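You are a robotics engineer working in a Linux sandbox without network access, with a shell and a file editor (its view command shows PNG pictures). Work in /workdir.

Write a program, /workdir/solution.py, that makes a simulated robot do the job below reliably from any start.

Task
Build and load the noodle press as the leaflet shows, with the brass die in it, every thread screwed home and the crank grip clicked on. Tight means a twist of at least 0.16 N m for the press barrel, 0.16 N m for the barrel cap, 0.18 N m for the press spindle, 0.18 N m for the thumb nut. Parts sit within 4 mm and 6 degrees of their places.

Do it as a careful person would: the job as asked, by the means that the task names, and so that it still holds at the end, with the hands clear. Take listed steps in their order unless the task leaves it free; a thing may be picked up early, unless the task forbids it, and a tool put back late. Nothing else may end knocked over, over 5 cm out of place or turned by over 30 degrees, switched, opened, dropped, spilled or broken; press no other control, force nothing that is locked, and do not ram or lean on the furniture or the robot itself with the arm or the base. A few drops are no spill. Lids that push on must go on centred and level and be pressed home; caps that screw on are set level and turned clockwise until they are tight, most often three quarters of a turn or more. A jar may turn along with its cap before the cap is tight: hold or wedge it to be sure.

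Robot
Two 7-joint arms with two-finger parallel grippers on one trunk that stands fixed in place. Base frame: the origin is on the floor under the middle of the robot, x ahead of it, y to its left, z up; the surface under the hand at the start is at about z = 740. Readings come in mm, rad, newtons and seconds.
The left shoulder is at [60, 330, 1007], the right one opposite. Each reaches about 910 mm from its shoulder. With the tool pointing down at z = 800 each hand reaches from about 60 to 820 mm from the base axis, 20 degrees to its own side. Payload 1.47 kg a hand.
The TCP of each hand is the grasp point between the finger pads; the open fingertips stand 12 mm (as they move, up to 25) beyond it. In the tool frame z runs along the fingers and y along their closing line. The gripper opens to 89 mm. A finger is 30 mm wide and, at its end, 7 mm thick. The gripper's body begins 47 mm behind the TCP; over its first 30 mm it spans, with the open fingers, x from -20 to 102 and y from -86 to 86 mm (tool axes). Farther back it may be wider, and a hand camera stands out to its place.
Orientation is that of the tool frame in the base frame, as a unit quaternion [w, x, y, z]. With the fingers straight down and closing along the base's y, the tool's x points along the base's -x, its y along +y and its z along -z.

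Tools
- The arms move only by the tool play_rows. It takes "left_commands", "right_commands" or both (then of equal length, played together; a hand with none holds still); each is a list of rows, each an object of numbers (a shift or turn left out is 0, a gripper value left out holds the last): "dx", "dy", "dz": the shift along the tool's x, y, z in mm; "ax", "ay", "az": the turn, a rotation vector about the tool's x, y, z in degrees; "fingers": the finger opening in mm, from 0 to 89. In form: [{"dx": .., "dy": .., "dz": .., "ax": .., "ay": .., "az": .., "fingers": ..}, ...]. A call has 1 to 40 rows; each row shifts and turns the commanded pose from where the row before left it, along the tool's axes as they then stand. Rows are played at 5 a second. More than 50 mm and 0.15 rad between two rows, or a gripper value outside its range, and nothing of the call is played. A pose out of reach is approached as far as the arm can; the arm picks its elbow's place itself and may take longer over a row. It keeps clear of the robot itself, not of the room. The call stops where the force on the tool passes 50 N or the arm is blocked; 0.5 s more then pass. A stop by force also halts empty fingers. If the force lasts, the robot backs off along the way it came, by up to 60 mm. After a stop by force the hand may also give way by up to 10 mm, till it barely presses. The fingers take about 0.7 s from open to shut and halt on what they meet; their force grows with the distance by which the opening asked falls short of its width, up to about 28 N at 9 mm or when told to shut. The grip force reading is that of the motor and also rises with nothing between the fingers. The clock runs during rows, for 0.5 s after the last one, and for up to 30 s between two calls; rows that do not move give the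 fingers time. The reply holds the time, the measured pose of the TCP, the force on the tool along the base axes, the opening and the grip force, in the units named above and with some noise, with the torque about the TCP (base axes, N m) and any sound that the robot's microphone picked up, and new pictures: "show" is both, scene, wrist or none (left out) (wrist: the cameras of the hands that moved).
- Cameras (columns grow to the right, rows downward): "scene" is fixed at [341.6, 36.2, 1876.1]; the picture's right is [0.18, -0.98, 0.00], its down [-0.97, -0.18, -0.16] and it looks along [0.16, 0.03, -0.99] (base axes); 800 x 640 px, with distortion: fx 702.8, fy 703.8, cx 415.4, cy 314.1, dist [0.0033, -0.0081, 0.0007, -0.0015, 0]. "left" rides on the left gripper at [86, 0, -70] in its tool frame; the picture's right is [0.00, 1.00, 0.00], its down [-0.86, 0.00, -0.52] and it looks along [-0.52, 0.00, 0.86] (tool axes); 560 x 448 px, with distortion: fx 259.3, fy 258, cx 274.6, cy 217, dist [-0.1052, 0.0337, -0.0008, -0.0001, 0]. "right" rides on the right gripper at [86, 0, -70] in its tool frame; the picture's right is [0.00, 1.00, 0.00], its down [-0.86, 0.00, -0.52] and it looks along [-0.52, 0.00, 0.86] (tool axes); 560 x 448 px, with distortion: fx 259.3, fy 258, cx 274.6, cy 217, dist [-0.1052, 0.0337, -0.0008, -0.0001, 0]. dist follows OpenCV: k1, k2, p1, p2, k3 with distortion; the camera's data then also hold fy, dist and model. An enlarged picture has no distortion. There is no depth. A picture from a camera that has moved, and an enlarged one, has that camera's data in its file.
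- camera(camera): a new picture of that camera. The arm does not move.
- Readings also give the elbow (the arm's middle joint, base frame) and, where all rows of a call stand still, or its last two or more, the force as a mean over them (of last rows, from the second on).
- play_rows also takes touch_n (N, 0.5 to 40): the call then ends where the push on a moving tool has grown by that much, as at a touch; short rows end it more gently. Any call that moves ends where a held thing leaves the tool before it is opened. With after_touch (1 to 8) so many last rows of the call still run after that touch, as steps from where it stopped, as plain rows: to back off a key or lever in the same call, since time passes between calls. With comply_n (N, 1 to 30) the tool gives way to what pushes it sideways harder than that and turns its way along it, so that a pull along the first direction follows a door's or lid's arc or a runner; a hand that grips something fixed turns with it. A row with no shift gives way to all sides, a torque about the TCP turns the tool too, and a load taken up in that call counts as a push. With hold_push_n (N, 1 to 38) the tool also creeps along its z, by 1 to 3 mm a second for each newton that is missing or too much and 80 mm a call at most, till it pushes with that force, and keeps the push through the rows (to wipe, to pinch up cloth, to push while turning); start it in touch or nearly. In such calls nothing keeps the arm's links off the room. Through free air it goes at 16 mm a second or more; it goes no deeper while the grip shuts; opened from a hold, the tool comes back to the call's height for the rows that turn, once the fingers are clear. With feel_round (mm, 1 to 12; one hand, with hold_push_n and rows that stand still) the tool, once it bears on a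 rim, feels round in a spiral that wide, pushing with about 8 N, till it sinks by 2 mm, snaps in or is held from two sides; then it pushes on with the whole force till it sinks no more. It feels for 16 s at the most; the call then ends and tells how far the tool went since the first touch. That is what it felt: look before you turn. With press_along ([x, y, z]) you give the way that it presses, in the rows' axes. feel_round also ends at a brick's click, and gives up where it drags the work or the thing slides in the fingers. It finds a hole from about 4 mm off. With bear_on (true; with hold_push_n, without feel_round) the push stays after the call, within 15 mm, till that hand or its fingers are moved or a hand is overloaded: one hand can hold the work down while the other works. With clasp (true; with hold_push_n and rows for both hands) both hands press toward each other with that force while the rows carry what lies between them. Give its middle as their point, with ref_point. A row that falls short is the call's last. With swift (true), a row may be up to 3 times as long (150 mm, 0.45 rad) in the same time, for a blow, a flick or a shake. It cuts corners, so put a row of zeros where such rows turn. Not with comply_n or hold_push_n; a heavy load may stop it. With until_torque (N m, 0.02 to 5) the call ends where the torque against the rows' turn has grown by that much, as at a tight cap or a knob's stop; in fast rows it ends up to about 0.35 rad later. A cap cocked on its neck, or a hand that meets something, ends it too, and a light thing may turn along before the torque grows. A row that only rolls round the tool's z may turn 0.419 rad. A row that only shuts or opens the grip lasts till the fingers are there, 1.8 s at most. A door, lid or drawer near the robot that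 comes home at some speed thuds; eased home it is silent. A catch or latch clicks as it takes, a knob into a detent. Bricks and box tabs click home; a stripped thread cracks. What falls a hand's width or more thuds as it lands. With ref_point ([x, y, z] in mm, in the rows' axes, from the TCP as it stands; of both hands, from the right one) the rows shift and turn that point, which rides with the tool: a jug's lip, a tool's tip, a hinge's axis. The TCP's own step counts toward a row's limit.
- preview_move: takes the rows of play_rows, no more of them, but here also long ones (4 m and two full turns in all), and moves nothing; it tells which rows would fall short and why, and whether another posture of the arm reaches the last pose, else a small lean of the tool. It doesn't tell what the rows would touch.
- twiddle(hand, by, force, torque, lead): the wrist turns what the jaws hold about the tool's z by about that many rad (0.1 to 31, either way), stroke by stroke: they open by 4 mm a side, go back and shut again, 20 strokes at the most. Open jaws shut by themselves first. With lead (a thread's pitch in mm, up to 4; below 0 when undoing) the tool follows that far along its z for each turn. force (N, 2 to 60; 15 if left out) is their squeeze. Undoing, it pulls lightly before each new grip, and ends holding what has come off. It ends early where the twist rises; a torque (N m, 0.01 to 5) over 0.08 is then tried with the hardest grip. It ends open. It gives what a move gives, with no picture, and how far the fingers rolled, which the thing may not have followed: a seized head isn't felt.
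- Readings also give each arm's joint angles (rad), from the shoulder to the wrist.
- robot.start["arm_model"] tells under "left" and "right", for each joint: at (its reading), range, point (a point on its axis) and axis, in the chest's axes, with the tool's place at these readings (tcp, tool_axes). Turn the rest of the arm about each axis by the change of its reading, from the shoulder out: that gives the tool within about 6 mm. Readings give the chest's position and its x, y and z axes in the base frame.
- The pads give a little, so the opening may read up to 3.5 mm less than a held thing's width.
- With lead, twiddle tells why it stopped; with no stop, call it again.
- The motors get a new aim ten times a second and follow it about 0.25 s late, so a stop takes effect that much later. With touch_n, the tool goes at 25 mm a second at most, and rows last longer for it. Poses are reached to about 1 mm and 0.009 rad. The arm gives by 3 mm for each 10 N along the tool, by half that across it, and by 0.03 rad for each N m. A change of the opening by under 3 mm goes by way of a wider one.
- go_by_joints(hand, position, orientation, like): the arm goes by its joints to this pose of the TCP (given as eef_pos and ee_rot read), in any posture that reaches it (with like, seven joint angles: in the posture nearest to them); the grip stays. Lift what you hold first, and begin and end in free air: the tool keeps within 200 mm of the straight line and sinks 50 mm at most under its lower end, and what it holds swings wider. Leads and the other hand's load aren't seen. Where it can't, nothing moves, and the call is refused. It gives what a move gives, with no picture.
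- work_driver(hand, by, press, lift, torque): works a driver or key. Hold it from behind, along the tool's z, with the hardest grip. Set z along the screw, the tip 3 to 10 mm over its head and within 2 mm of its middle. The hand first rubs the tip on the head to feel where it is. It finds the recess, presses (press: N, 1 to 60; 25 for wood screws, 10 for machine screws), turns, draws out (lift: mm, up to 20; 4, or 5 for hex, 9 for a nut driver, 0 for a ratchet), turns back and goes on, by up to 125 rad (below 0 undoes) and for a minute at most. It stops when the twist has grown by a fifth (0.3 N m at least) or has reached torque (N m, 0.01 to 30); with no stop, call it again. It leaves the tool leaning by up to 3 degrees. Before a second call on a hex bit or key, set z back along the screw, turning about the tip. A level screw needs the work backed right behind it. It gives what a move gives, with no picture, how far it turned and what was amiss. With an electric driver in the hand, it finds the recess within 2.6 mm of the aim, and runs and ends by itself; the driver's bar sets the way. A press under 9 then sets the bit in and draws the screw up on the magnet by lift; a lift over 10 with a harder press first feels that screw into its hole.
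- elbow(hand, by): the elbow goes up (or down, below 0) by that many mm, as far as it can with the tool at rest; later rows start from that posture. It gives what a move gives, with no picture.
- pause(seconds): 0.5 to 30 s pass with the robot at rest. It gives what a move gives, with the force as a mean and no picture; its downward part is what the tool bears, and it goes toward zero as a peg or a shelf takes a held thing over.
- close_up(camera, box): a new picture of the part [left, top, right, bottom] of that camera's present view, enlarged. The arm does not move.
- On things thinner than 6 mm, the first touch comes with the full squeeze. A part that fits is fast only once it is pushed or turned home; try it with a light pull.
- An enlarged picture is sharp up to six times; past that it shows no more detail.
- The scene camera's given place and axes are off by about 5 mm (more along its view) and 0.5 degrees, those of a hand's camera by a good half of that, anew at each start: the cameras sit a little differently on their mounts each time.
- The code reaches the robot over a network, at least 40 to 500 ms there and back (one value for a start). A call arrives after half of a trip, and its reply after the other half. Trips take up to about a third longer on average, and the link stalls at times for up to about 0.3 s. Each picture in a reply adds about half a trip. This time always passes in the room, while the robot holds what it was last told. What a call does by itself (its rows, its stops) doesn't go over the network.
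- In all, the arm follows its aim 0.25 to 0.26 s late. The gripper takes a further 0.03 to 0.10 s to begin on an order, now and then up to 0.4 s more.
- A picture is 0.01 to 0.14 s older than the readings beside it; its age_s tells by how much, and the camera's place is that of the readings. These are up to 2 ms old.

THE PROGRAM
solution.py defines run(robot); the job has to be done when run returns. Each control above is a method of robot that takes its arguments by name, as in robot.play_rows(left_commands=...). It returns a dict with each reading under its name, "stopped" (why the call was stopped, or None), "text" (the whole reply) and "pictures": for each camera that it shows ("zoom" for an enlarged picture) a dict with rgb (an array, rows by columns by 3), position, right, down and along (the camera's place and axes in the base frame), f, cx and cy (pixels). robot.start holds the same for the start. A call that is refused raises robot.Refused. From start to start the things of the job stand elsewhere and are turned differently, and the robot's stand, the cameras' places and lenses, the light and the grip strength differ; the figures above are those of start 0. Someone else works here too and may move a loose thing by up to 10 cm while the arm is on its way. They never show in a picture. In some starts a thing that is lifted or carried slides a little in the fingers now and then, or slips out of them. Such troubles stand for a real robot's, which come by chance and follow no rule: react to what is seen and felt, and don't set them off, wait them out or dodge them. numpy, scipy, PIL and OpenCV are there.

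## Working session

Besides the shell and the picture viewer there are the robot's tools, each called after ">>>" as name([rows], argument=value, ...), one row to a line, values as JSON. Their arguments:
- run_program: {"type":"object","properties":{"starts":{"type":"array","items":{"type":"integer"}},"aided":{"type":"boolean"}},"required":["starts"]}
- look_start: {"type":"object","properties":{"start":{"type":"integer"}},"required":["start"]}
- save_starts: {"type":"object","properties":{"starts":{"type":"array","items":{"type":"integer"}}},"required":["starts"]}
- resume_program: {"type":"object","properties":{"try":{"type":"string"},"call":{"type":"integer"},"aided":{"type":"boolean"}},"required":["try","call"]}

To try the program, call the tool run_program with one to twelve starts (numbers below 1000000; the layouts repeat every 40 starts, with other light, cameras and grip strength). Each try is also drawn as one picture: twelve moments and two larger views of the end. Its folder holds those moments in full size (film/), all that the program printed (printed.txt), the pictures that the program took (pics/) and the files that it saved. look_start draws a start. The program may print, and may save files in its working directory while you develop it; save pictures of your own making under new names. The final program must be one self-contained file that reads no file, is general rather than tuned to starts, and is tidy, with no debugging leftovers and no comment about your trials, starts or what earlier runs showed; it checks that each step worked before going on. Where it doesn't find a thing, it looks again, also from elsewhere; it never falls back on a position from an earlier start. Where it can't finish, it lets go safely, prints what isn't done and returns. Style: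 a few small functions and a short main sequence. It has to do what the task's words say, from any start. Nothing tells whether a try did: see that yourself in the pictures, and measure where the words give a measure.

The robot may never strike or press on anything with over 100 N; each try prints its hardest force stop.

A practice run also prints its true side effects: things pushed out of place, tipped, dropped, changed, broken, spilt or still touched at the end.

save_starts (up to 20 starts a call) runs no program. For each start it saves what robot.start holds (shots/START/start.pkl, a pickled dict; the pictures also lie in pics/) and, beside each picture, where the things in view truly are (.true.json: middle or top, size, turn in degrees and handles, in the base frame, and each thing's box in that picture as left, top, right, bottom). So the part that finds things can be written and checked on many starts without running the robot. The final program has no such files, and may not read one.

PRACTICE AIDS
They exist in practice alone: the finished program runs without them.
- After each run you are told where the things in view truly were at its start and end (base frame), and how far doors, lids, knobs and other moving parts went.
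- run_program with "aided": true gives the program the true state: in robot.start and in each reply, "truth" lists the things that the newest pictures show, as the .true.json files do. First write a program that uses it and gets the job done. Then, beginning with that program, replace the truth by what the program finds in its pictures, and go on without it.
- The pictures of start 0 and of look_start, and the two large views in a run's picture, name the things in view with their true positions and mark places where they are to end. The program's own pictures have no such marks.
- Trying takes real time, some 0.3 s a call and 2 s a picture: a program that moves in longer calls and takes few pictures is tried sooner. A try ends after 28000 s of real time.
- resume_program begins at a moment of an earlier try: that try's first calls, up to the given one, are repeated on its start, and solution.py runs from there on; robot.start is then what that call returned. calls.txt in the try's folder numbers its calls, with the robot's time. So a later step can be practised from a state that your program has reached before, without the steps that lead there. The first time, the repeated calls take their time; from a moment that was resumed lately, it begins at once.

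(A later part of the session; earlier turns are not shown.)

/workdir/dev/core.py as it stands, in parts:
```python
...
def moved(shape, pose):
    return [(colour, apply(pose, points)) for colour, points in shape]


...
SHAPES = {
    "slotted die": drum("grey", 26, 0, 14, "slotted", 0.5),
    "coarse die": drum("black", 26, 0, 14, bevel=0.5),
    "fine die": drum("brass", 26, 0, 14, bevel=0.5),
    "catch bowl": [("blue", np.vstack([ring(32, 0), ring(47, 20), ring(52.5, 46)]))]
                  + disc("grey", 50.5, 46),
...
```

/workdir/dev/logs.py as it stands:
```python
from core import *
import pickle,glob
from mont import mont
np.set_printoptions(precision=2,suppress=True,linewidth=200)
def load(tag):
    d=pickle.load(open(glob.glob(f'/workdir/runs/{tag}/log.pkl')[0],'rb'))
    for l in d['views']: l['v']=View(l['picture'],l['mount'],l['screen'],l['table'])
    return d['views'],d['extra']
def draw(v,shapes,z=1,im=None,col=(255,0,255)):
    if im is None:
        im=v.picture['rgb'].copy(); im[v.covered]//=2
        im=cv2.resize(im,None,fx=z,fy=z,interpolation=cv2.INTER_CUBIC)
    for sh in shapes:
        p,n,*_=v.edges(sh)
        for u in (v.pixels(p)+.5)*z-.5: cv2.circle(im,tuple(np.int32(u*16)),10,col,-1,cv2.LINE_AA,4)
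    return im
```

```bash
cd /workdir; for s in 80 87; do echo == $s; grep -v "^Trying\|^calib" runs/029_start$s/trace.txt | cut -c1-190 | head -75; done
```

```text
== 80
/workdir/runs/029_start80
take t118 r258 #45 slotted die
 see#14 t150 take slotted die q0.59 mid[660.  257.4 747. ] yaw0 change[-1.2  0. ] T[661, 257, 747] yaw-3 tilt0 z[740, 754]
  took left [660. 257. 796. -45.   0.   0.] 52.2 J [ 0.2  0.6 -0.1  1.6  0.1  0.9 -0.7]
DROP slotted die hand at [537. 211. 934.  49.   0.   0.]
!! the slotted die slipped out of the fingers (test)
recover t173 r335 #72
look_for t178 r367 #75 slotted die
 locate#19 t227 slotted die q0.62 from[519. 228. 747.] mid[519.9 229.3 747. ] slant178 (10s) T[521, 229, 747] yaw137 tilt0 z[740, 754]
take t227 r461 #87 slotted die
!! the slotted die is out of the hands' reach
recover t246 r488 #92
look_for t258 r533 #95 slotted die
 locate#25 t308 slotted die q0.63 from[519. 228. 747.] mid[520.4 229.3 747. ] slant178 (22s) T[521, 229, 747] yaw137 tilt0 z[740, 754]
take t308 r628 #107 slotted die
 see#27 t337 take slotted die q0.65 mid[520.3 230.5 747. ] yaw-160 change[1.4 1.2] T[521, 229, 747] yaw137 tilt0 z[740, 754]
  took left [ 522.  234.  820. -115.   30.   -0.] 51.2 J [ 0.4  0.4 -0.4  2.   0.7  1.1 -2.5]
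 see#28 t354 check_load slotted die q0.42 mid[514.3 164.3 888.4] yaw-75 change[0.6] T[515, 163, 891] yaw177 tilt0 z[884, 898]
insert t354 r692 #127 left [513. 169. 918. -75.  30.   0.]
   [135 t368] play_ro touch_n=4 [514.1, 168.7, 791.2] F [-0.6, 0.4, 0.2] 51.2 stopped in row 8 (left hand): TOUCH; the commanded pose now lies on the row's line, as far along as th
   [137 t380] play_ro hold_push_n=8 feel_round=4 [514.8, 171.5, 787.7] F [-2.6, -0.7, 1.2] 51.2 the left tool went since the first touch: [0.4, 2.6, -2.4] | stopped in row 3 (left hand): it 
   [139 t383] play_ro touch_n=4 [514.8, 172.0, 787.7] F [-1.5, -0.1, 0.8] 51.2 stopped in row 2 (left hand): TOUCH; the commanded pose now lies on the row's line, as far along as th
  inserted True [515.8 167.4 755. ] aim [514.4 164.9 755.5] J [ 0.5  0.3 -0.3  2.3  1.2  0.6 -2.1]
 see#29 t392 is_home slotted die q0.57 mid[515.4 165.5 762. ] yaw0 change[1.  0.6] T[516, 166, 762] yaw178 tilt0 z[755, 769]
take t392 r755 #146 coarse die
 see#31 t410 take coarse die q0.61 mid[580.7 240.  747. ] yaw0 change[-1.1  1.2] T[581, 241, 747] yaw-93 tilt0 z[740, 754]
  took left [581. 239. 819. -75. -15.   0.] 51.8 J [ 0.5  0.5 -0.3  1.9 -0.1  1.  -1. ]
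   [169 t434] play_ro [511.5, -66.8, 914.5] F [-0.8, -1.3, 0.9] 66.6 heard: thud
DROP coarse die hand at [ 512.  -66.  914. -105.  -15.    0.]
!! the coarse die slipped out of the fingers (test)
recover t435 r823 #170
look_for t444 r873 #173 coarse die
 locate#36 t494 coarse die q0.20 from[514. -65. 762.] mid[515.2 -62.1 764.5] slant7 (10s) T[515, -61, 765] yaw-70 tilt174 z[754, 775]
 locate#41 t548 coarse die q0.20 from[499. -84. 786.] mid[515.1 -62.3 764.9] slant7 (11s) T[515, -61, 765] yaw-70 tilt174 z[754, 775]
 locate#47 t648 coarse die q0.17 from[592.  -2. 766.] mid[590.7 -13.1 740.6] slant105 (6s) T[515, -61, 765] yaw-70 tilt174 z[754, 775]
 locate#51 t687 coarse die q0.15 from[592. -34. 766.] mid[581.1 -16.  751.2] slant83 (10s) T[515, -61, 765] yaw-70 tilt174 z[754, 775]
!! the coarse die is nowhere to be seen
recover t687 r1304 #247
look_for t709 r1360 #250 coarse die
 locate#56 t759 coarse die q0.22 from[514. -65. 762.] mid[515.3 -62.3 764.4] slant7 (16s) T[515, -61, 765] yaw-70 tilt174 z[754, 775]
 locate#61 t812 coarse die q0.21 from[502. -81. 786.] mid[515.2 -62.2 764.6] slant5 (7s) T[515, -61, 765] yaw-70 tilt174 z[754, 775]
 locate#67 t912 coarse die q0.18 from[592.  -6. 766.] mid[582.2 -21.2 751.1] slant93 (14s) T[515, -61, 765] yaw-70 tilt174 z[754, 775]
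!! the coarse die is nowhere to be seen
recover t928 r1695 #313
look_for t942 r1736 #316 coarse die
 locate#73 t983 coarse die q0.21 from[514. -65. 762.] mid[515.3 -62.3 764.8] slant7 (5s) T[515, -61, 765] yaw-70 tilt174 z[754, 775]
 locate#78 t1031 coarse die q0.21 from[501. -82. 786.] mid[515.1 -62.  764.5] slant6 (4s) T[515, -61, 765] yaw-70 tilt174 z[754, 775]
!! the coarse die is nowhere to be seen
recover t1107 r1958 #368
look_for t1119 r1991 #371 coarse die
 locate#87 t1160 coarse die q0.21 from[514. -65. 762.] mid[515.2 -62.2 764.4] slant7 (6s) T[515, -61, 765] yaw-70 tilt174 z[754, 775]
 locate#92 t1209 coarse die q0.23 from[502. -82. 786.] mid[515.2 -62.2 764.7] slant7 (6s) T[515, -61, 765] yaw-70 tilt174 z[754, 775]
!! the coarse die is nowhere to be seen
recover t1286 r2219 #422
look_for t1298 r2257 #425 coarse die
 locate#101 t1343 coarse die q0.20 from[514. -65. 762.] mid[515.3 -62.1 764.5] slant7 (6s) T[515, -61, 765] yaw-70 tilt174 z[754, 775]
 locate#106 t1394 coarse die q0.21 from[502. -80. 786.] mid[515.2 -62.2 764.6] slant7 (6s) T[515, -61, 765] yaw-70 tilt174 z[754, 775]
 locate#112 t1488 coarse die q0.18 from[592.  -2. 766.] mid[591.6  -8.9 750.8] slant104 (5s) T[515, -61, 765] yaw-70 tilt174 z[754, 775]
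!! the coarse die is nowhere to be seen
Stopped, because the coarse die is nowhere to be seen. Not done: coarse die, catch bowl, fine die, press barrel, rice dough, press piston, barrel cap, press spindle, press crank, thumb nut, 
JOINTS [  -1.3   -1.2   -0.9    1.1   -0.5    0.6   -2.6 -416.5] [  1.4   0.7   0.8   2.5   1.2   2.1   2.1 484.6] {'play_rows': 318, 'go_by_joints': 37, 'camera': 60, 'elbow': 23, 'close_up
END ran t1516 r2553 events 8 BAD die[0 5 3]t174 bowl[-124  167  -20]t0 die[ -31  434 -105]t0 (11) crank yaw -179.0
== 87
/workdir/runs/029_start87
take t109 r238 #45 slotted die
 see#14 t139 take slotted die q0.56 mid[744.  264.5 747. ] yaw0 change[-0.9 -0.7] T[744, 265, 747] yaw37 tilt0 z[740, 754]
  took left [742. 264. 799.  -0.  15.   0.] 51.3 J [ 0.1  0.8 -0.   1.5 -0.   0.6  0.1]
   [67 t155] play_ro [637.7, 197.8, 879.1] F [1.0, -0.4, -0.5] 66.0 heard: thud
DROP slotted die hand at [637. 198. 879. -34.  15.   0.]
!! the slotted die slipped out of the fingers (test)
recover t157 r307 #68
look_for t164 r354 #71 slotted die
 locate#19 t212 slotted die q0.21 from[516. 115. 762.] mid[524.5  73.1 790.8] slant72 (7s) T[680, 224, 747] yaw9 tilt0 z[740, 754]
 locate#22 t254 slotted die q0.68 from[684. 222. 747.] mid[680.5 224.  747.2] slant178 (15s) T[680, 224, 747] yaw9 tilt0 z[740, 754]
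take t254 r517 #96 slotted die
 see#24 t276 take slotted die q0.57 mid[680.3 223.4 747. ] yaw-144 change[-0.1 -0.6] T[680, 224, 747] yaw9 tilt0 z[740, 754]
  took left [680. 223. 836.  21.   0.   0.] 50.7 J [ 0.1  0.7  0.1  1.5 -0.1  1.   0.6]
 see#25 t297 check_load slotted die q0.45 mid[516.3 114.7 893. ] yaw90 change[3.6] T[516, 115, 893] yaw79 tilt0 z[885, 900]
insert t297 r581 #118 left [516. 115. 913.  90.  -0.   0.]
  inserted True [516.  113.8 755.4] aim [515.7 114.6 755.5] J [ 0.4  0.4  0.   2.1 -0.   0.6  2. ]
 see#26 t316 is_home slotted die q0.60 mid[516.1 113.4 762. ] yaw-0 change[ 0.4 -1.2] T[516, 114, 762] yaw79 tilt0 z[755, 769]
take t316 r616 #128 coarse die
 see#28 t344 take coarse die q0.40 mid[698.4  56.4 747. ] yaw0 change[-1.8 -0.6] T[698, 56, 747] yaw171 tilt0 z[740, 754]
  took right [697.  55. 799.  45.  15.   0.] 51.1 J [ 0.5  1.   0.1  1.1 -0.1  0.8 -0.2]
 see#29 t368 check_load coarse die q0.39 mid[ 513.8 -115.3  891.9] yaw105 change[2.4] T[514, -116, 892] yaw-128 tilt0 z[885, 899]
insert t368 r697 #157 right [ 515. -117.  916.  105.   15.    0.]
   [160 t376] play_ro touch_n=4 [514.4, -114.5, 785.9] F [1.0, 0.4, 0.7] 51.1 stopped in row 11 (right hand): TOUCH; the commanded pose now lies on the row's line, as far along as 
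  inserted True [ 514.1 -113.4  755.1] aim [ 514.3 -115.6  755.5] J [-0.   0.4  0.4  2.1  0.2  0.6 -1.6]
 see#30 t386 is_home coarse die q0.42 mid[ 513.5 -114.5  762. ] yaw0 change[-0.8  1.1] T[514, -114, 762] yaw-129 tilt0 z[755, 769]
take t386 r728 #167 catch bowl
 see#32 t408 take catch bowl q0.44 mid[603.5 193.7 763. ] yaw0 change[-0.2 -1.6] T[602, 195, 763] yaw3 tilt0 z[740, 786]
  took left [617. 144. 833.  15.   0.  13.] 7.5 J [ 0.3  0.6  0.1  1.5 -0.3  1.1  0.8]
 see#33 t432 check_load catch bowl q0.34 mid[410.8   0.8 845.4] yaw-0 change[4.2] T[411, 1, 845] yaw-103 tilt1 z[821, 869]
   [205 t453] play_ro touch_n=4 [438.1, 0.2, 807.3] F [0.1, 0.3, 1.3] 7.5 stopped in row 12 (left hand): TOUCH; the commanded pose now lies on the row's line, as far along as t
push_bowl t458 r840 #208
   [217 t478] play_ro touch_n=2.5 [445.0, 0.3, 805.6] F [0.5, -0.5, 0.0] 0.0 stopped in row 3 (left hand): TOUCH; the commanded pose now lies on the row's line, as far along as th
 see#34 t486 is_home catch bowl q0.49 mid[515.8  -0.4 783. ] yaw-0 change[0.4 0. ] T[517, 0, 783] yaw-102 tilt0 z[760, 806]
take t486 r882 #222 fine die
 see#36 t512 take fine die q0.54 mid[783.3 -75.1 747. ] yaw0 change[-0.9 -0.4] T[783, -75, 747] yaw-128 tilt0 z[740, 754]
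  took right [782. -76. 799.  15.  15.   0.] 51.6 J [ 0.3  1.1  0.   0.9 -0.   0.8  0.1]
   [245 t530] play_ro [510.1, -1.9, 906.4] F [-0.7, 0.8, 1.0] 65.9 heard: thud
DROP fine die hand at [510.  -2. 906.  30.  16.   0.]
!! the fine die slipped out of the fingers (test)
recover t532 r957 #246
look_for t540 r1003 #250 fine die
 locate#41 t584 fine die q0.26 from[515.  -0. 852.] mid[511.3   3.1 847.5] slant6 (10s) T[156, 143, 747] yaw147 tilt180 z[740, 754]
!! the fine die is nowhere to be seen
recover t674 r1269 #288
look_for t683 r1314 #291 fine die
 locate#52 t728 fine die q0.25 from[515.  -0. 852.] mid[510.5  -1.7 849.4] slant9 (12s) T[156, 143, 747] yaw147 tilt180 z[740, 754]
!! the fine die is nowhere to be seen
recover t817 r1556 #329
look_for t827 r1591 #332 fine die
 locate#63 t872 fine die q0.25 from[515.  -0. 852.] mid[508.5   0.9 841.6] slant10 (15s) T[156, 143, 747] yaw147 tilt180 z[740, 754]
!! the fine die is nowhere to be seen
recover t959 r1810 #370
look_for t967 r1837 #373 fine die
 locate#74 t1004 fine die q0.26 from[515.  -0. 852.] mid[518.   -2.8 851. ] slant165 (5s) T[157, 143, 747] yaw147 tilt180 z[740, 754]
!! the fine die is nowhere to be seen
recover t1085 r2023 #411
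look_for t1093 r2053 #414 fine die
 locate#85 t1131 fine die q0.25 from[515.  -0. 852.] mid[510.5  -1.5 849.4] slant9 (6s) T[157, 143, 747] yaw147 tilt180 z[740, 754]
!! the fine die is nowhere to be seen
Stopped, because the fine die is nowhere to be seen. Not done: fine die, press barrel, rice dough, press piston, barrel cap, press spindle, press crank, thumb nut, crank grip.
JOINTS [  -1.    -1.1   -0.8    0.9   -1.2    0.4   -2.4 -464.5] [  1.4   1.2   0.8   2.4   0.4   2.    2.1 440. ] {'play_rows': 313, 'go_by_joints': 34, 'camera': 59, 'elbow': 17, 'close_up
END ran t1221 r2263 events 7 BAD die[-357  144 -105]t180 barrel[ -17  323 -106]t0 dough[ -22 -325 -119]t0 (9) crank yaw -174.0
```

```bash
cd /workdir; for s in 92 96; do echo == $s; grep -v "^Trying\|^calib\|check_load\|^   \[\|^insert\|inserted" runs/029_start$s/trace.txt | cut -c1-170 | head -90; done
```

```text
== 92
/workdir/runs/029_start92
take t102 r247 #45 slotted die
 see#14 t133 take slotted die q0.57 mid[693.6  52.  747. ] yaw0 change[ 0.8 -0.5] T[694, 52, 747] yaw-60 tilt0 z[740, 754]
  took left [692.  53. 799. -30.  15.   0.] 51.6 J [ 0.4  0.8  0.   1.5  0.   0.6 -0.1]
DROP slotted die hand at [601.  97. 916. -62.  15.  -0.]
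!! the slotted die slipped out of the fingers (test)
recover t148 r314 #68
look_for t155 r350 #71 slotted die
 locate#19 t200 slotted die q0.61 from[665.  78. 747.] mid[663.3  77.2 747.1] slant178 (22s) T[663, 77, 747] yaw-95 tilt0 z[740, 754]
take t200 r443 #84 slotted die
 see#21 t219 take slotted die q0.54 mid[663.4  76.9 747. ] yaw-46 change[1.5 1.1] T[663, 77, 747] yaw-95 tilt0 z[740, 754]
  took left [663.  77. 816.  -1.   0.   0.] 52.0 J [ 0.5  0.8 -0.1  1.3  0.1  1.   0.3]
 see#23 t254 is_home slotted die q0.61 mid[564.7 113.4 762. ] yaw-0 change[ 0.1 -1.5] T[565, 114, 762] yaw-3 tilt0 z[755, 769]
take t254 r533 #113 coarse die
 see#25 t268 take coarse die q0.42 mid[587.1 344.9 747. ] yaw0 change[-0.7 -0.1] T[586, 345, 747] yaw58 tilt0 z[740, 754]
  took left [589. 345. 799.  -0. -15.   0.] 51.3 J [ 0.2  0.6 -0.3  1.7  0.2  1.1 -0.1]
 see#27 t314 is_home coarse die q0.44 mid[ 564.2 -115.   762. ] yaw-0 change[-0.1  0.1] T[565, -115, 762] yaw-62 tilt0 z[755, 769]
take t314 r634 #152 catch bowl
 see#29 t335 take catch bowl q0.42 mid[558.6 209.  763. ] yaw0 change[-1.  -0.4] T[559, 209, 763] yaw177 tilt0 z[740, 786]
  took right [509. 196. 833. 105.  -0. -13.] 7.6 J [ 0.9  0.8  0.   1.4 -0.2  0.8 -0.8]
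push_bowl t381 r746 #194
 see#31 t409 is_home catch bowl q0.42 mid[565.   -2.6 783. ] yaw-0 change[ 1.  -1.8] T[566, 0, 783] yaw165 tilt0 z[760, 806]
take t409 r787 #208 fine die
 see#33 t433 take fine die q0.53 mid[719.8 384.8 747. ] yaw0 change[-1.4 -1. ] T[720, 385, 747] yaw-46 tilt0 z[740, 754]
  took left [720. 385. 796.  -0.   0.   0.] 52.0 J [-0.1  0.9 -0.   1.3  0.   1.  -0.1]
 see#35 t470 is_home fine die q0.50 mid[564.8   0.1 852. ] yaw-0 change[0.4 0.2] T[565, 1, 852] yaw-77 tilt0 z[845, 859]
take t470 r908 #248 press barrel
 see#37 t492 take press barrel q0.68 mid[811.   10.1 792.5] yaw0 change[ 0.4 -0.5] T[812, 10, 792] yaw90 tilt0 z[740, 845]
  took left [807.  12. 891. -30.  30.   0.] 54.1 J [ 0.3  1.   0.2  0.9 -0.1  0.7 -0.1]
screw t528 r1015 #282 press barrel
 see#39 t609 is_home press barrel q0.53 mid[564.8  -1.  897.5] yaw-0 change[ 0.8 -0.3] T[565, 0, 898] yaw-90 tilt0 z[845, 950]
take t609 r1155 #305 rice dough
 see#41 t624 take rice dough q0.45 mid[352.3 -43.6 769. ] yaw0 change[-0.1 -0.8] T[352, -43, 769] yaw-8 tilt0 z[740, 798]
  took right [352. -44. 841.  45.   0.   0.] 44.6 J [ 0.5 -0.   0.3  2.4 -0.   0.7 -0. ]
DROP rice dough hand at [ 564.   -1. 1034.   30.    1.    0.]
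!! the rice dough slipped out of the fingers (test)
recover t647 r1223 #330
look_for t653 r1260 #333 rice dough
 see#44 t677 is_home rice dough q0.56 mid[565.4  -2.6 888. ] yaw-0 change[ 1.4 -1.8] T[566, -1, 888] yaw-16 tilt0 z[859, 917]
 see#46 t679 is_home rice dough q0.55 mid[565.4  -2.6 888. ] yaw-0 change[ 1.3 -1.9] T[566, -1, 888] yaw-16 tilt0 z[859, 917]
take t679 r1305 #342 press piston
 see#48 t693 take press piston q0.71 mid[ 780.4 -205.5  755.5] yaw0 change[-0.8 -0.2] T[781, -204, 755] yaw123 tilt0 z[740, 771]
  took right [ 778. -206.  818.   15.   15.    0.] 15.9 J [ 0.2  0.9 -0.1  1.2  0.1  0.8 -0.2]
DROP press piston hand at [ 777. -206.  952.   15.   15.   -0.]
!! the press piston slipped out of the fingers (test)
recover t709 r1351 #364
look_for t716 r1386 #367 press piston
 see#50 t740 is_home press piston q0.16 mid[565.5  -4.7 932.5] yaw-0 change[ 1.5 -4. ] T[760, -224, 755] yaw118 tilt0 z[740, 771]
 locate#54 t770 press piston q0.74 from[ 759. -226.  756.] mid[ 759.2 -224.5  736.4] slant178 (17s) T[760, -224, 755] yaw118 tilt0 z[740, 771]
take t770 r1477 #386 press piston
 see#56 t799 take press piston q0.62 mid[ 759.1 -224.4  736.4] yaw24 change[-0.1  0.1 -0.4] T[760, -224, 755] yaw118 tilt0 z[740, 771]
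  took right [ 757. -229.  818. -126.  -14.   -1.] 45.8 J [ 0.2  0.9 -0.2  1.2  0.4  0.9  2.1]
set_down t818 r1543 #409 right [ 757. -229.  818. -126.  -14.   -1.]
look_for t842 r1581 #420 press piston
 see#57 t859 is_home press piston q0.17 mid[567.4  -4.2 932.5] yaw-0 change[ 3.4 -3.4] T[358, -75, 756] yaw34 tilt129 z[721, 790]
 locate#61 t888 press piston q0.65 from[355. -75. 756.] mid[357.9 -75.5 754.9] slant130 (9s) T[358, -75, 756] yaw34 tilt129 z[721, 790]
take t888 r1656 #440 press piston
 see#63 t926 take press piston q0.50 mid[358.3 -75.2 754.9] yaw106 change[0.3 0.3 0.5] T[358, -75, 756] yaw34 tilt129 z[721, 790]
  took left [360. -81. 829. -74. -40.   0.] 45.9 J [ 1.   0.9  0.   1.1 -0.2  1.8 -0.2]
set_down t941 r1722 #462 left [360. -81. 829. -74. -40.   0.]
look_for t958 r1748 #470 press piston
 see#64 t962 is_home press piston q0.15 mid[564.4  -3.9 932.5] yaw-0 change[-0.  -3.8] T[345, -30, 755] yaw62 tilt0 z[740, 771]
 locate#68 t988 press piston q0.76 from[342. -30. 756.] mid[344.3 -30.7 736.4] slant180 (8s) T[345, -30, 755] yaw62 tilt0 z[740, 771]
take t988 r1804 #487 press piston
 see#70 t1023 take press piston q0.65 mid[344.6 -29.9 736.4] yaw88 change[0.3 0.8 3.1] T[345, -30, 755] yaw62 tilt0 z[740, 771]
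  took left [347. -35. 817. -62. -15.  -0.] 46.3 J [ 0.9  0.4  0.   2.  -0.1  1.1 -0.1]
set_down t1035 r1863 #507 left [347. -35. 817. -62. -15.  -0.]
look_for t1051 r1883 #515 press piston
 see#71 t1055 is_home press piston q0.15 mid[563.9  -3.8 932.5] yaw-0 change[-0.5 -3.6] T[297, -31, 756] yaw68 tilt129 z[722, 789]
 locate#75 t1083 press piston q0.64 from[294. -31. 756.] mid[296.6 -31.3 755.1] slant130 (5s) T[297, -31, 756] yaw68 tilt129 z[722, 789]
take t1083 r1932 #533 press piston
!! the press piston is out of the hands' reach
recover t1083 r1932 #533
look_for t1100 r1962 #537 press piston
 see#77 t1117 is_home press piston q0.16 mid[567.7   0.2 932.5] yaw-0 change[3.3 0.4] T[297, -31, 756] yaw68 tilt129 z[722, 789]
 locate#81 t1145 press piston q0.64 from[294. -31. 756.] mid[296.5 -31.3 755. ] slant130 (7s) T[297, -31, 756] yaw68 tilt129 z[722, 789]
take t1145 r2027 #556 press piston
 see#83 t1168 take press piston q0.50 mid[296.8 -31.  755. ] yaw-4 change[0.4 0.7 1.8] T[297, -31, 756] yaw68 tilt129 z[722, 789]
  took right [294. -31. 829. 176. -40.   0.] 46.2 J [ 0.5 -0.1  0.6  2.7 -1.2  0.7 -0.9]
set_down t1182 r2076 #574 right [294. -31. 829. 176. -40.   0.]
look_for t1198 r2102 #583 press piston
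 see#84 t1203 is_home press piston q0.15 mid[562.5  -2.6 932.5] yaw-0 change[-1.5 -1.8] T[346, -34, 755] yaw41 tilt0 z[740, 771]
 locate#88 t1230 press piston q0.74 from[342. -34. 756.] mid[345.1 -34.8 736.8] slant180 (6s) T[346, -34, 755] yaw41 tilt0 z[740, 771]
take t1230 r2153 #600 press piston
 see#90 t1264 take press piston q0.66 mid[345.3 -34.3 736.8] yaw154 change[0.3 0.5 2.5] T[346, -34, 755] yaw41 tilt0 z[740, 771]
  took left [349. -38. 818. -41. -15.   0.] 45.9 J [0.8 0.4 0.1 2.  0.  1.1 0.2]
set_down t1278 r2212 #622 left [349. -38. 818. -41. -15.   0.]
look_for t1294 r2235 #630 press piston
 see#91 t1298 is_home press piston q0.15 mid[566.6  -4.  932.5] yaw-0 change[ 2.2 -3.8] T[298, -30, 756] yaw96 tilt129 z[725, 786]
 locate#95 t1326 press piston q0.64 from[294. -30. 756.] mid[297.2 -30.5 754.9] slant131 (13s) T[298, -30, 756] yaw96 tilt129 z[725, 786]
== 96
/workdir/runs/029_start96
take t104 r238 #45 slotted die
 see#14 t134 take slotted die q0.52 mid[615.5 407.2 747. ] yaw0 change[-0.9 -0.5] T[615, 407, 747] yaw76 tilt0 z[740, 754]
  took left [615. 407. 796.  15.   0.   0.] 51.5 J [-0.1  0.5 -0.1  1.9  0.   0.8  0.1]
DROP slotted die hand at [514. 115. 911.  90.   0.   0.]
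!! the slotted die slipped out of the fingers (test)
recover t155 r311 #72
look_for t160 r357 #75 slotted die
 locate#19 t211 slotted die q0.35 from[777.  74. 766.] mid[796.8  77.9 765. ] slant90 (13s) T[517, 115, 762] yaw146 tilt0 z[755, 769]
 locate#22 t241 slotted die q0.21 from[899.  96. 766.] mid[863.4  81.2 812.6] slant102 (13s) T[517, 115, 762] yaw146 tilt0 z[755, 769]
 locate#25 t269 slotted die q0.66 from[512. 114. 767.] mid[516.1 115.7 762.2] slant178 (7s) T[517, 115, 762] yaw146 tilt0 z[755, 769]
 see#26 t281 is_home slotted die q0.59 mid[516.  115.5 762. ] yaw-0 change[1.2 0.3] T[517, 115, 762] yaw146 tilt0 z[755, 769]
take t281 r574 #111 coarse die
 see#28 t307 take coarse die q0.48 mid[450.5 254.8 747. ] yaw0 change[-1.  -1.5] T[450, 255, 747] yaw-15 tilt0 z[740, 754]
  took right [450. 253. 799.  60.  15.   0.] 51.6 J [ 1.   0.8  0.   1.4  0.   0.6 -0.1]
 see#30 t348 is_home coarse die q0.46 mid[ 513.9 -116.1  762. ] yaw0 change[-0.3 -0.5] T[515, -115, 762] yaw-1 tilt0 z[755, 769]
take t348 r681 #152 catch bowl
 see#32 t360 take catch bowl q0.41 mid[388.2 137.4 763. ] yaw0 change[-0.4  0.6] T[388, 137, 763] yaw-19 tilt0 z[740, 786]
  took right [343. 163. 833.  60.  -0. -13.] 6.9 J [ 1.2  0.5 -0.1  1.8 -0.3  0.9  0.2]
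DROP catch bowl hand at [356.  -1. 833.  90.   0. -13.]
!! the catch bowl slipped out of the fingers (test)
recover t382 r733 #177
look_for t392 r790 #180 catch bowl
 locate#38 t431 catch bowl q0.64 from[390.  17. 763.] mid[391.   18.3 764.4] slant1 (18s) T[391, 18, 763] yaw48 tilt0 z[740, 786]
take t431 r863 #192 catch bowl
 see#40 t462 take catch bowl q0.41 mid[391.   18.2 763. ] yaw-29 change[0.  1.2] T[391, 18, 763] yaw48 tilt0 z[740, 786]
  took right [354.  54. 833.  46.  -0. -13.] 6.6 J [ 0.8  0.3  0.2  2.1 -0.4  0.8  0.5]
push_bowl t514 r1006 #239
 see#42 t544 is_home catch bowl q0.42 mid[513.4  -0.1 783. ] yaw0 change[-0.6  0.5] T[516, 1, 783] yaw92 tilt0 z[760, 806]
take t544 r1057 #255 fine die
 see#44 t569 take fine die q0.64 mid[610.8  86.3 747. ] yaw0 change[-1.1  0.8] T[611, 86, 747] yaw-175 tilt0 z[740, 754]
  took left [611.  86. 816.  -0.   0.   0.] 51.6 J [ 0.4  0.6  0.1  1.6 -0.1  0.9  0.4]
 see#46 t608 is_home fine die q0.50 mid[514.7  -0.2 852. ] yaw-0 change[ 0.2 -0.4] T[514, 0, 852] yaw156 tilt0 z[845, 859]
take t608 r1203 #295 press barrel
 see#48 t649 take press barrel q0.56 mid[792.8 -47.  792.5] yaw0 change[-2.4 -0. ] T[793, -46, 792] yaw105 tilt0 z[740, 845]
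  took right [789. -48. 891.  15.  30.   0.] 52.9 J [ 0.4  0.8 -0.   1.2 -0.1  0.5  0.2]
screw t691 r1334 #338 press barrel
 see#50 t770 is_home press barrel q0.52 mid[514.9  -0.1 897.5] yaw-0 change[ 0.5 -0.3] T[515, 0, 898] yaw-60 tilt0 z[845, 950]
take t770 r1451 #359 rice dough
 see#52 t786 take rice dough q0.51 mid[688.9  10.1 769. ] yaw0 change[0.  0.2] T[689, 10, 769] yaw-2 tilt0 z[740, 798]
  took left [689.  10. 841. -60.   0.   0.] 44.3 J [ 0.4  1.   0.1  0.8 -0.1  1.3 -0.5]
DROP rice dough hand at [ 514.    1. 1031.  -30.    0.   -0.]
!! the rice dough slipped out of the fingers (test)
recover t802 r1500 #377
look_for t809 r1529 #380 rice dough
 see#55 t831 is_home rice dough q0.48 mid[515.4  -1.2 888. ] yaw0 change[ 1.3 -0.5] T[516, 0, 888] yaw35 tilt0 z[859, 917]
 see#57 t834 is_home rice dough q0.47 mid[515.4  -1.1 888. ] yaw0 change[ 1.3 -0.5] T[516, 0, 888] yaw35 tilt0 z[859, 917]
take t834 r1560 #389 press piston
 see#59 t850 take press piston q0.70 mid[ 647.  -259.2  755.5] yaw0 change[-0.2 -0.7] T[648, -258, 755] yaw-49 tilt0 z[740, 771]
  took right [ 647. -259.  815.    0.    0.    0.] 15.9 J [ 0.3  0.6 -0.2  1.7  0.1  0.9  0. ]
 see#61 t887 is_home press piston q0.38 mid[513.5  -0.7 932.5] yaw0 change[-0.6 -0. ] T[514, 0, 932] yaw-17 tilt0 z[917, 948]
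take t887 r1642 #424 barrel cap
 see#63 t906 take barrel cap q0.62 mid[360.7 -56.9 754.1] yaw0 change[-0.2 -1.5] T[361, -56, 754] yaw176 tilt0 z[740, 768]
  took right [361. -57. 808.  45.   0.   0.] 61.7 J [ 0.7  0.1  0.   2.5  0.   0.6 -0.1]
DROP barrel cap hand at [ 514.   -4. 1013.   30.    1.    0.]
!! the barrel cap slipped out of the fingers (test)
recover t929 r1703 #448
look_for t935 r1731 #451 barrel cap
 locate#68 t981 barrel cap q0.23 from[890.  98. 770.] mid[877.4  98.  778.2] slant86 (7s) T[530, -4, 958] yaw161 tilt26 z[931, 985]
 locate#71 t1009 barrel cap q0.29 from[781.  68. 770.] mid[802.9  84.4 768.2] slant86 (7s) T[530, -4, 958] yaw161 tilt26 z[931, 985]
 locate#74 t1036 barrel cap q0.49 from[514.   0. 952.] mid[524.8  -2.1 947.3] slant155 (6s) T[530, -4, 958] yaw161 tilt26 z[931, 985]
take t1036 r1883 #483 barrel cap
 see#76 t1072 take barrel cap q0.43 mid[521.9  -2.6 947.3] yaw-14 change[-2.9 -0.6 -0.4] T[530, -4, 958] yaw161 tilt26 z[931, 985]
  took right [ 512.   -0. 1014.  166.  -65.    0.] 61.7 J [ 0.8  0.1  0.1  2.1 -1.4  1.  -1.1]
set_down t1090 r1950 #507 right [ 512.   -0. 1014.  166.  -65.    0.]
look_for t1113 r1987 #517 barrel cap
 locate#80 t1155 barrel cap q0.72 from[331.  -2. 758.] mid[328.1  -1.1 754.4] slant180 (7s) T[329, -1, 754] yaw-176 tilt180 z[740, 768]
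take t1155 r2060 #531 barrel cap
 see#82 t1216 take barrel cap q0.68 mid[328.1  -0.4 754.4] yaw-47 change[-0.   0.7 -5.1] T[329, -1, 754] yaw-176 tilt180 z[740, 768]
  took left [315.   0. 813.  -2.  45.   0.] 61.5 J [-0.7 -0.2  1.9  2.6 -1.4  0.5  2.4]
set_down t1234 r2153 #564 left [315.   0. 813.  -2.  45.   0.]
look_for t1254 r2185 #575 barrel cap
 locate#86 t1305 barrel cap q0.76 from[331.  34. 758.] mid[329.2  35.2 754.5] slant180 (7s) T[330, 35, 754] yaw113 tilt180 z[740, 768]
take t1305 r2272 #590 barrel cap
 see#88 t1330 take barrel cap q0.73 mid[328.5  35.2 754.5] yaw-10 change[-0.7 -0.  -3.3] T[330, 35, 754] yaw113 tilt180 z[740, 768]
  took left [317.  34. 811.   5.  60.   0.] 61.1 J [ 1.2  0.2  0.1  2.6 -1.5  1.   2.7]
set_down t1348 r2325 #610 left [317.  34. 811.   5.  60.   0.]
look_for t1367 r2355 #619 barrel cap
 locate#92 t1415 barrel cap q0.75 from[318.  53. 758.] mid[318.   52.9 754.5] slant180 (10s) T[318, 53, 754] yaw43 tilt180 z[740, 768]
take t1415 r2442 #633 barrel cap
!! the barrel cap is out of the hands' reach
recover t1415 r2442 #633
look_for t1431 r2474 #636 barrel cap
 locate#97 t1485 barrel cap q0.74 from[318.  53. 758.] mid[318.   53.  754.5] slant180 (10s) T[318, 53, 754] yaw43 tilt180 z[740, 768]
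take t1485 r2566 #648 barrel cap
 see#99 t1549 take barrel cap q0.68 mid[318.   52.7 754.5] yaw-49 change[-0.  -0.3 -6.5] T[318, 53, 754] yaw43 tilt180 z[740, 768]
  took right [317.  41. 811.  86.  60.   1.] 60.8 J [ 2.7 -0.9 -2.3  2.7 -0.7 -0.6 -0.7]
set_down t1566 r2653 #677 right [317.  41. 811.  86.  60.   1.]
!! the right arm was stopped: out of reach
recover t1570 r2662 #679
```

```bash
cd /workdir; for d in runs/02[2-9]_start*; do s=${d##*start}; if [ -f $d/trace.txt ] && ! grep -q "^DROP" $d/trace.txt; then echo "$d $(tail -1 $d/trace.txt | cut -c1-60)"; grep "left the tool\|^!!\|^ locate" $d/trace.txt | grep -v "out of the fingers" | cut -c1-175 | head -8; fi; done
```

```text
runs/026_start42 END Trouble('the right arm was stopped: out of reach') t2795
!! the rice dough does not sit right
 locate#44 t608 rice dough q0.32 from[1011. -320.  762.] mid[ 990.1 -304.4  795.1] slant92 (7s) T[566, 101, 888] yaw69 tilt0 z[859, 917]
 locate#47 t646 rice dough q0.25 from[966. 190. 762.] mid[964.9 173.8 789.8] slant118 (8s) T[566, 101, 888] yaw69 tilt0 z[859, 917]
 locate#50 t674 rice dough q0.28 from[565.  99. 888.] mid[570.6  95.3 935.6] slant88 (7s) T[566, 101, 888] yaw69 tilt0 z[859, 917]
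 locate#53 t710 rice dough q0.27 from[552. 219. 797.] mid[571.9 209.4 759.2] slant103 (9s) T[566, 101, 888] yaw69 tilt0 z[859, 917]
 locate#56 t738 rice dough q0.34 from[657. 136. 785.] mid[672.6 136.8 738.4] slant94 (9s) T[566, 101, 888] yaw69 tilt0 z[859, 917]
 locate#60 t776 rice dough q0.27 from[206. 465. 762.] mid[212.1 464.2 737.9] slant95 (8s) T[566, 101, 888] yaw69 tilt0 z[859, 917]
 locate#63 t806 rice dough q0.26 from[205. 229. 762.] mid[212.4 205.6 738.8] slant78 (8s) T[566, 101, 888] yaw69 tilt0 z[859, 917]
runs/027_start1 END ran t1664 r2631 events 4 BAD grip[-6  1  0]t0 (1) crank 
!! the slotted die is not where it was
 locate#19 t205 slotted die q0.73 from[607. 349. 747.] mid[606.9 349.2 747.1] slant179 (8s) T[607, 349, 747] yaw172 tilt0 z[740, 754]
   [363 t757] play_ro [374.6, -374.8, 807.6] F [0.0, -0.3, 0.4] 0.0 stopped in row 3 (right hand): the held thing left the tool
 locate#57 t835 barrel cap q0.65 from[ 362. -379.  754.] mid[ 366.2 -379.9  754.4] slant0 (12s) T[366, -379, 754] yaw-101 tilt0 z[740, 768]
 locate#68 t1040 press spindle q0.48 from[655. -70. 821.] mid[661.3 -66.6 801.1] slant0 (8s) T[661, -66, 799] yaw-97 tilt0 z[746, 853]
   [492 t1110] play_ro [513.8, -50.8, 1111.8] F [-0.5, 1.1, 0.7] 0.1 stopped in row 8 (right hand): the held thing left the tool
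 locate#76 t1165 press spindle q0.49 from[ 515.  -50. 1001.] mid[ 514.8  -51.  1014.4] slant0 (9s) T[515, -50, 1013] yaw-94 tilt0 z[960, 1067]
runs/027_start12 END Trouble('there is no room for the press crank') t932 r15
!! the press crank does not go in
!! there is no room for the press crank
!! there is no room for the press crank
!! there is no room for the press crank
!! there is no room for the press crank
!! there is no room for the press crank
runs/027_start46 END ran t1404 r2140 events 1 GOOD crank yaw -89.0
   [347 t679] play_ro [651.3, -160.9, 968.9] F [-0.1, 1.8, 0.8] 0.1 stopped in row 7 (right hand): the held thing left the tool
 locate#48 t757 barrel cap q0.69 from[ 759. -185.  754.] mid[ 760.5 -183.1  753.7] slant0 (9s) T[760, -183, 754] yaw-105 tilt0 z[740, 768]
runs/027_start50 END Trouble('the left arm was stopped: out of reach') t225 r
!! the left arm was stopped: out of reach
!! the left arm was stopped: out of reach
!! the left arm was stopped: out of reach
!! the left arm was stopped: out of reach
!! the left arm was stopped: out of reach
!! the left arm was stopped: out of reach
runs/028_start3 END RuntimeError('dev time limit') t1142 r1867 events 0 BAD 
runs/028_start4 END RuntimeError('dev time limit') t1103 r1760 events 1 BAD 
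!! the catch bowl is not where it was
 locate#27 t347 catch bowl q0.65 from[368. 283. 763.] mid[370.2 280.2 763.8] slant1 (12s) T[370, 281, 763] yaw-14 tilt0 z[740, 786]
runs/028_start41 JOINTS [  -0.8   -1.1   -0.9    0.9   -0.5    0.4   -2.5 -38
   [318 t719] play_ro [639.8, -123.8, 1020.1] F [0.0, 0.3, 2.5] 0.1 heard: thud | stopped in row 11 (right hand): the held thing left the tool
runs/028_start46 JOINTS [  -1.    -1.2   -0.8    0.7   -0.5    0.4   -2.7 -44
 locate#31 t506 press spindle q0.43 from[ 617. -242.  821.] mid[ 621.5 -241.1  800.1] slant1 (9s) T[621, -241, 799] yaw-81 tilt0 z[746, 853]
runs/028_start5 END RuntimeError('dev time limit') t1107 r1775 events 2 BAD 
 locate#35 t540 press crank q0.54 from[365.  -9. 760.] mid[364.7  -8.7 759.6] slant2 (12s) T[364, -9, 759] yaw155 tilt0 z[740, 779]
!! the thumb nut can't be set aside
runs/028_start50 END RuntimeError('dev time limit') t1125 r1755 events 0 BAD 
runs/028_start52 END RuntimeError('dev time limit') t1108 r1827 events 0 BAD 
runs/028_start81 JOINTS [  -1.    -1.1   -0.8    1.    -0.5    0.4   -2.4 -45
runs/029_start42 END ran t2001 r3291 events 6 BAD piston[-208  -19 -177]t129 
!! the press piston is not where it was
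 locate#47 t709 press piston q0.69 from[ 432. -205.  756.] mid[ 433.6 -205.2  736.4] slant180 (12s) T[435, -205, 755] yaw63 tilt0 z[740, 771]
 locate#54 t800 press piston q0.64 from[350.  82. 756.] mid[352.8  79.1 754.9] slant130 (15s) T[353, 80, 755] yaw-170 tilt129 z[721, 790]
   [417 t843] play_ro [348.2, 74.7, 828.5] F [-0.1, 0.0, 0.2] 0.0 stopped in row 4 (left hand): the held thing left the tool
 locate#62 t909 press piston q0.77 from[414. 111. 756.] mid[416.5 109.  736.5] slant180 (10s) T[417, 110, 755] yaw10 tilt0 z[740, 771]
   [467 t962] play_ro [419.4, 113.6, 818.2] F [-0.2, 0.1, 0.1] 0.0 stopped in row 4 (right hand): the held thing left the tool
 locate#70 t1020 press piston q0.75 from[415. 111. 756.] mid[417.4 108.7 736.7] slant180 (6s) T[418, 110, 755] yaw11 tilt0 z[740, 771]
 locate#77 t1111 press piston q0.66 from[353.  75. 756.] mid[353.7  73.6 754.9] slant131 (5s) T[354, 74, 756] yaw-39 tilt129 z[724, 787]
runs/029_start43 END ran t1434 r2485 events 0 BAD crank[5 0 0]t0 grip[8 1 0]t
runs/029_start45 END ran t1464 r2555 events 0 BAD grip[-8  1  0]t0 (1) crank 
runs/029_start49 END ran t1563 r2799 events 3 BAD grip[4 0 0]t0 (1) crank yaw
   [105 t191] play_ro [568.5, 38.8, 911.9] F [-0.8, -1.5, 0.4] 0.0 stopped in row 11 (left hand): the held thing left the tool
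 locate#23 t242 coarse die q0.69 from[621. 181. 747.] mid[622.  181.2 746.8] slant2 (8s) T[622, 181, 747] yaw155 tilt0 z[740, 754]
   [180 t330] play_ro [454.5, 287.8, 933.8] F [0.6, -1.4, 2.2] 0.0 stopped in row 9 (left hand): the held thing left the tool
 locate#34 t379 catch bowl q0.63 from[510. 423. 763.] mid[510.8 421.3 764.6] slant1 (12s) T[511, 422, 763] yaw141 tilt0 z[740, 786]
 locate#64 t933 barrel cap q0.67 from[ 584. -345.  754.] mid[ 583.1 -345.1  753.9] slant0 (16s) T[582, -345, 754] yaw64 tilt0 z[740, 768]
runs/029_start54 END ran t1408 r2506 events 2 GOOD crank yaw -91.0
!! the catch bowl is not where it was
 locate#27 t288 catch bowl q0.64 from[679. 363. 763.] mid[679.9 358.9 764. ] slant2 (11s) T[679, 359, 763] yaw4 tilt0 z[740, 786]
   [389 t741] play_ro [650.9, -26.3, 808.3] F [-0.9, 0.3, 0.7] 0.0 stopped in row 3 (right hand): the held thing left the tool
 locate#57 t810 barrel cap q0.65 from[650. -24. 754.] mid[650.2 -23.9 754.2] slant0 (11s) T[650, -24, 754] yaw71 tilt0 z[740, 768]
runs/029_start55 END ran t1355 r2425 events 0 GOOD crank yaw -88.0
runs/029_start57 END ran t1310 r2341 events 0 GOOD crank yaw -93.0
runs/029_start59 END ran t1580 r2773 events 1 GOOD crank yaw -91.0
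!! the fine die is not where it was
 locate#34 t502 fine die q0.75 from[738.  -5. 747.] mid[737.4  -7.6 746.6] slant1 (8s) T[736, -7, 747] yaw93 tilt0 z[740, 754]
```

View /workdir/runs/029_start87/film.png

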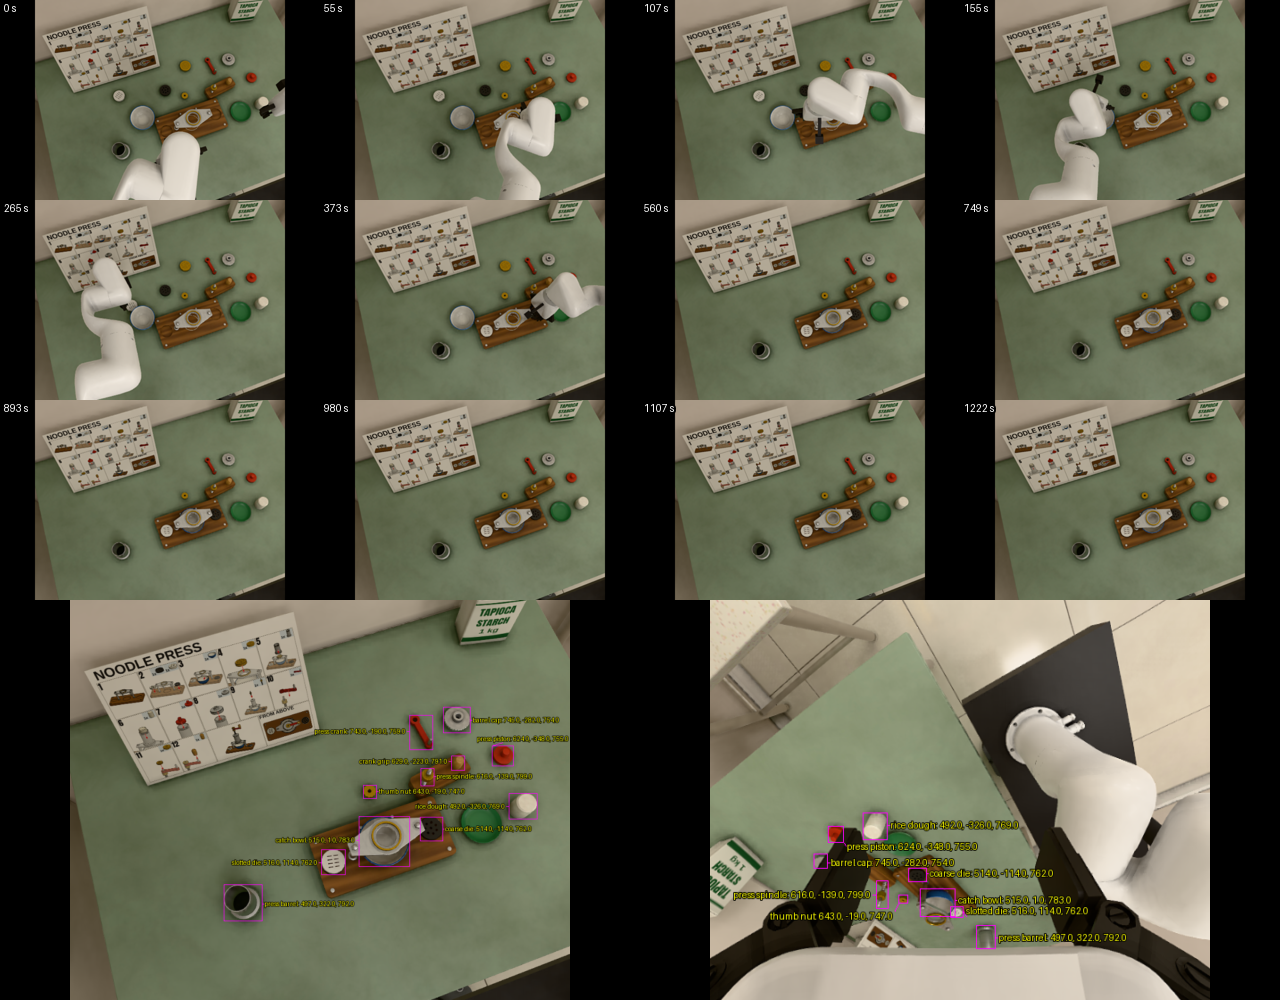

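```bash
cd /workdir/dev; cat mont.py; cat > vloc.py <<'EOF'
import sys
from logs import *
ims=[]
for a in sys.argv[1:]:
    tag,i=a.split(':'); L,_=load(tag); name,idx,st,q,found=L[int(i)]['locate']
    for j in idx:
        v=L[j]['v']; im=draw(v,[moved(SHAPES[name],found)])
        ims.append(im)
cv2.imwrite('/tmp/v.png',np.vstack([np.hstack([cv2.resize(im,(500,400)) for im in ims[k:k+3]]) for k in range(0,len(ims),3)])[...,::-1])
EOF
python vloc.py 029_start80:36 029_start96:74 029_start42:47
```

```text
import sys,pickle,numpy as np,cv2
def mont(ims,cols=2,size=None,out='/tmp/m.png'):
    size=size or (ims[0].shape[1],ims[0].shape[0])
    rows=(len(ims)+cols-1)//cols
    m=np.zeros((rows*size[1],cols*size[0],3),np.uint8)
    for j,im in enumerate(ims):
        m[(j//cols)*size[1]:(j//cols+1)*size[1],(j%cols)*size[0]:(j%cols+1)*size[0]]=cv2.resize(np.ascontiguousarray(im),size,interpolation=cv2.INTER_AREA)
    cv2.imwrite(out,m[...,::-1])
```

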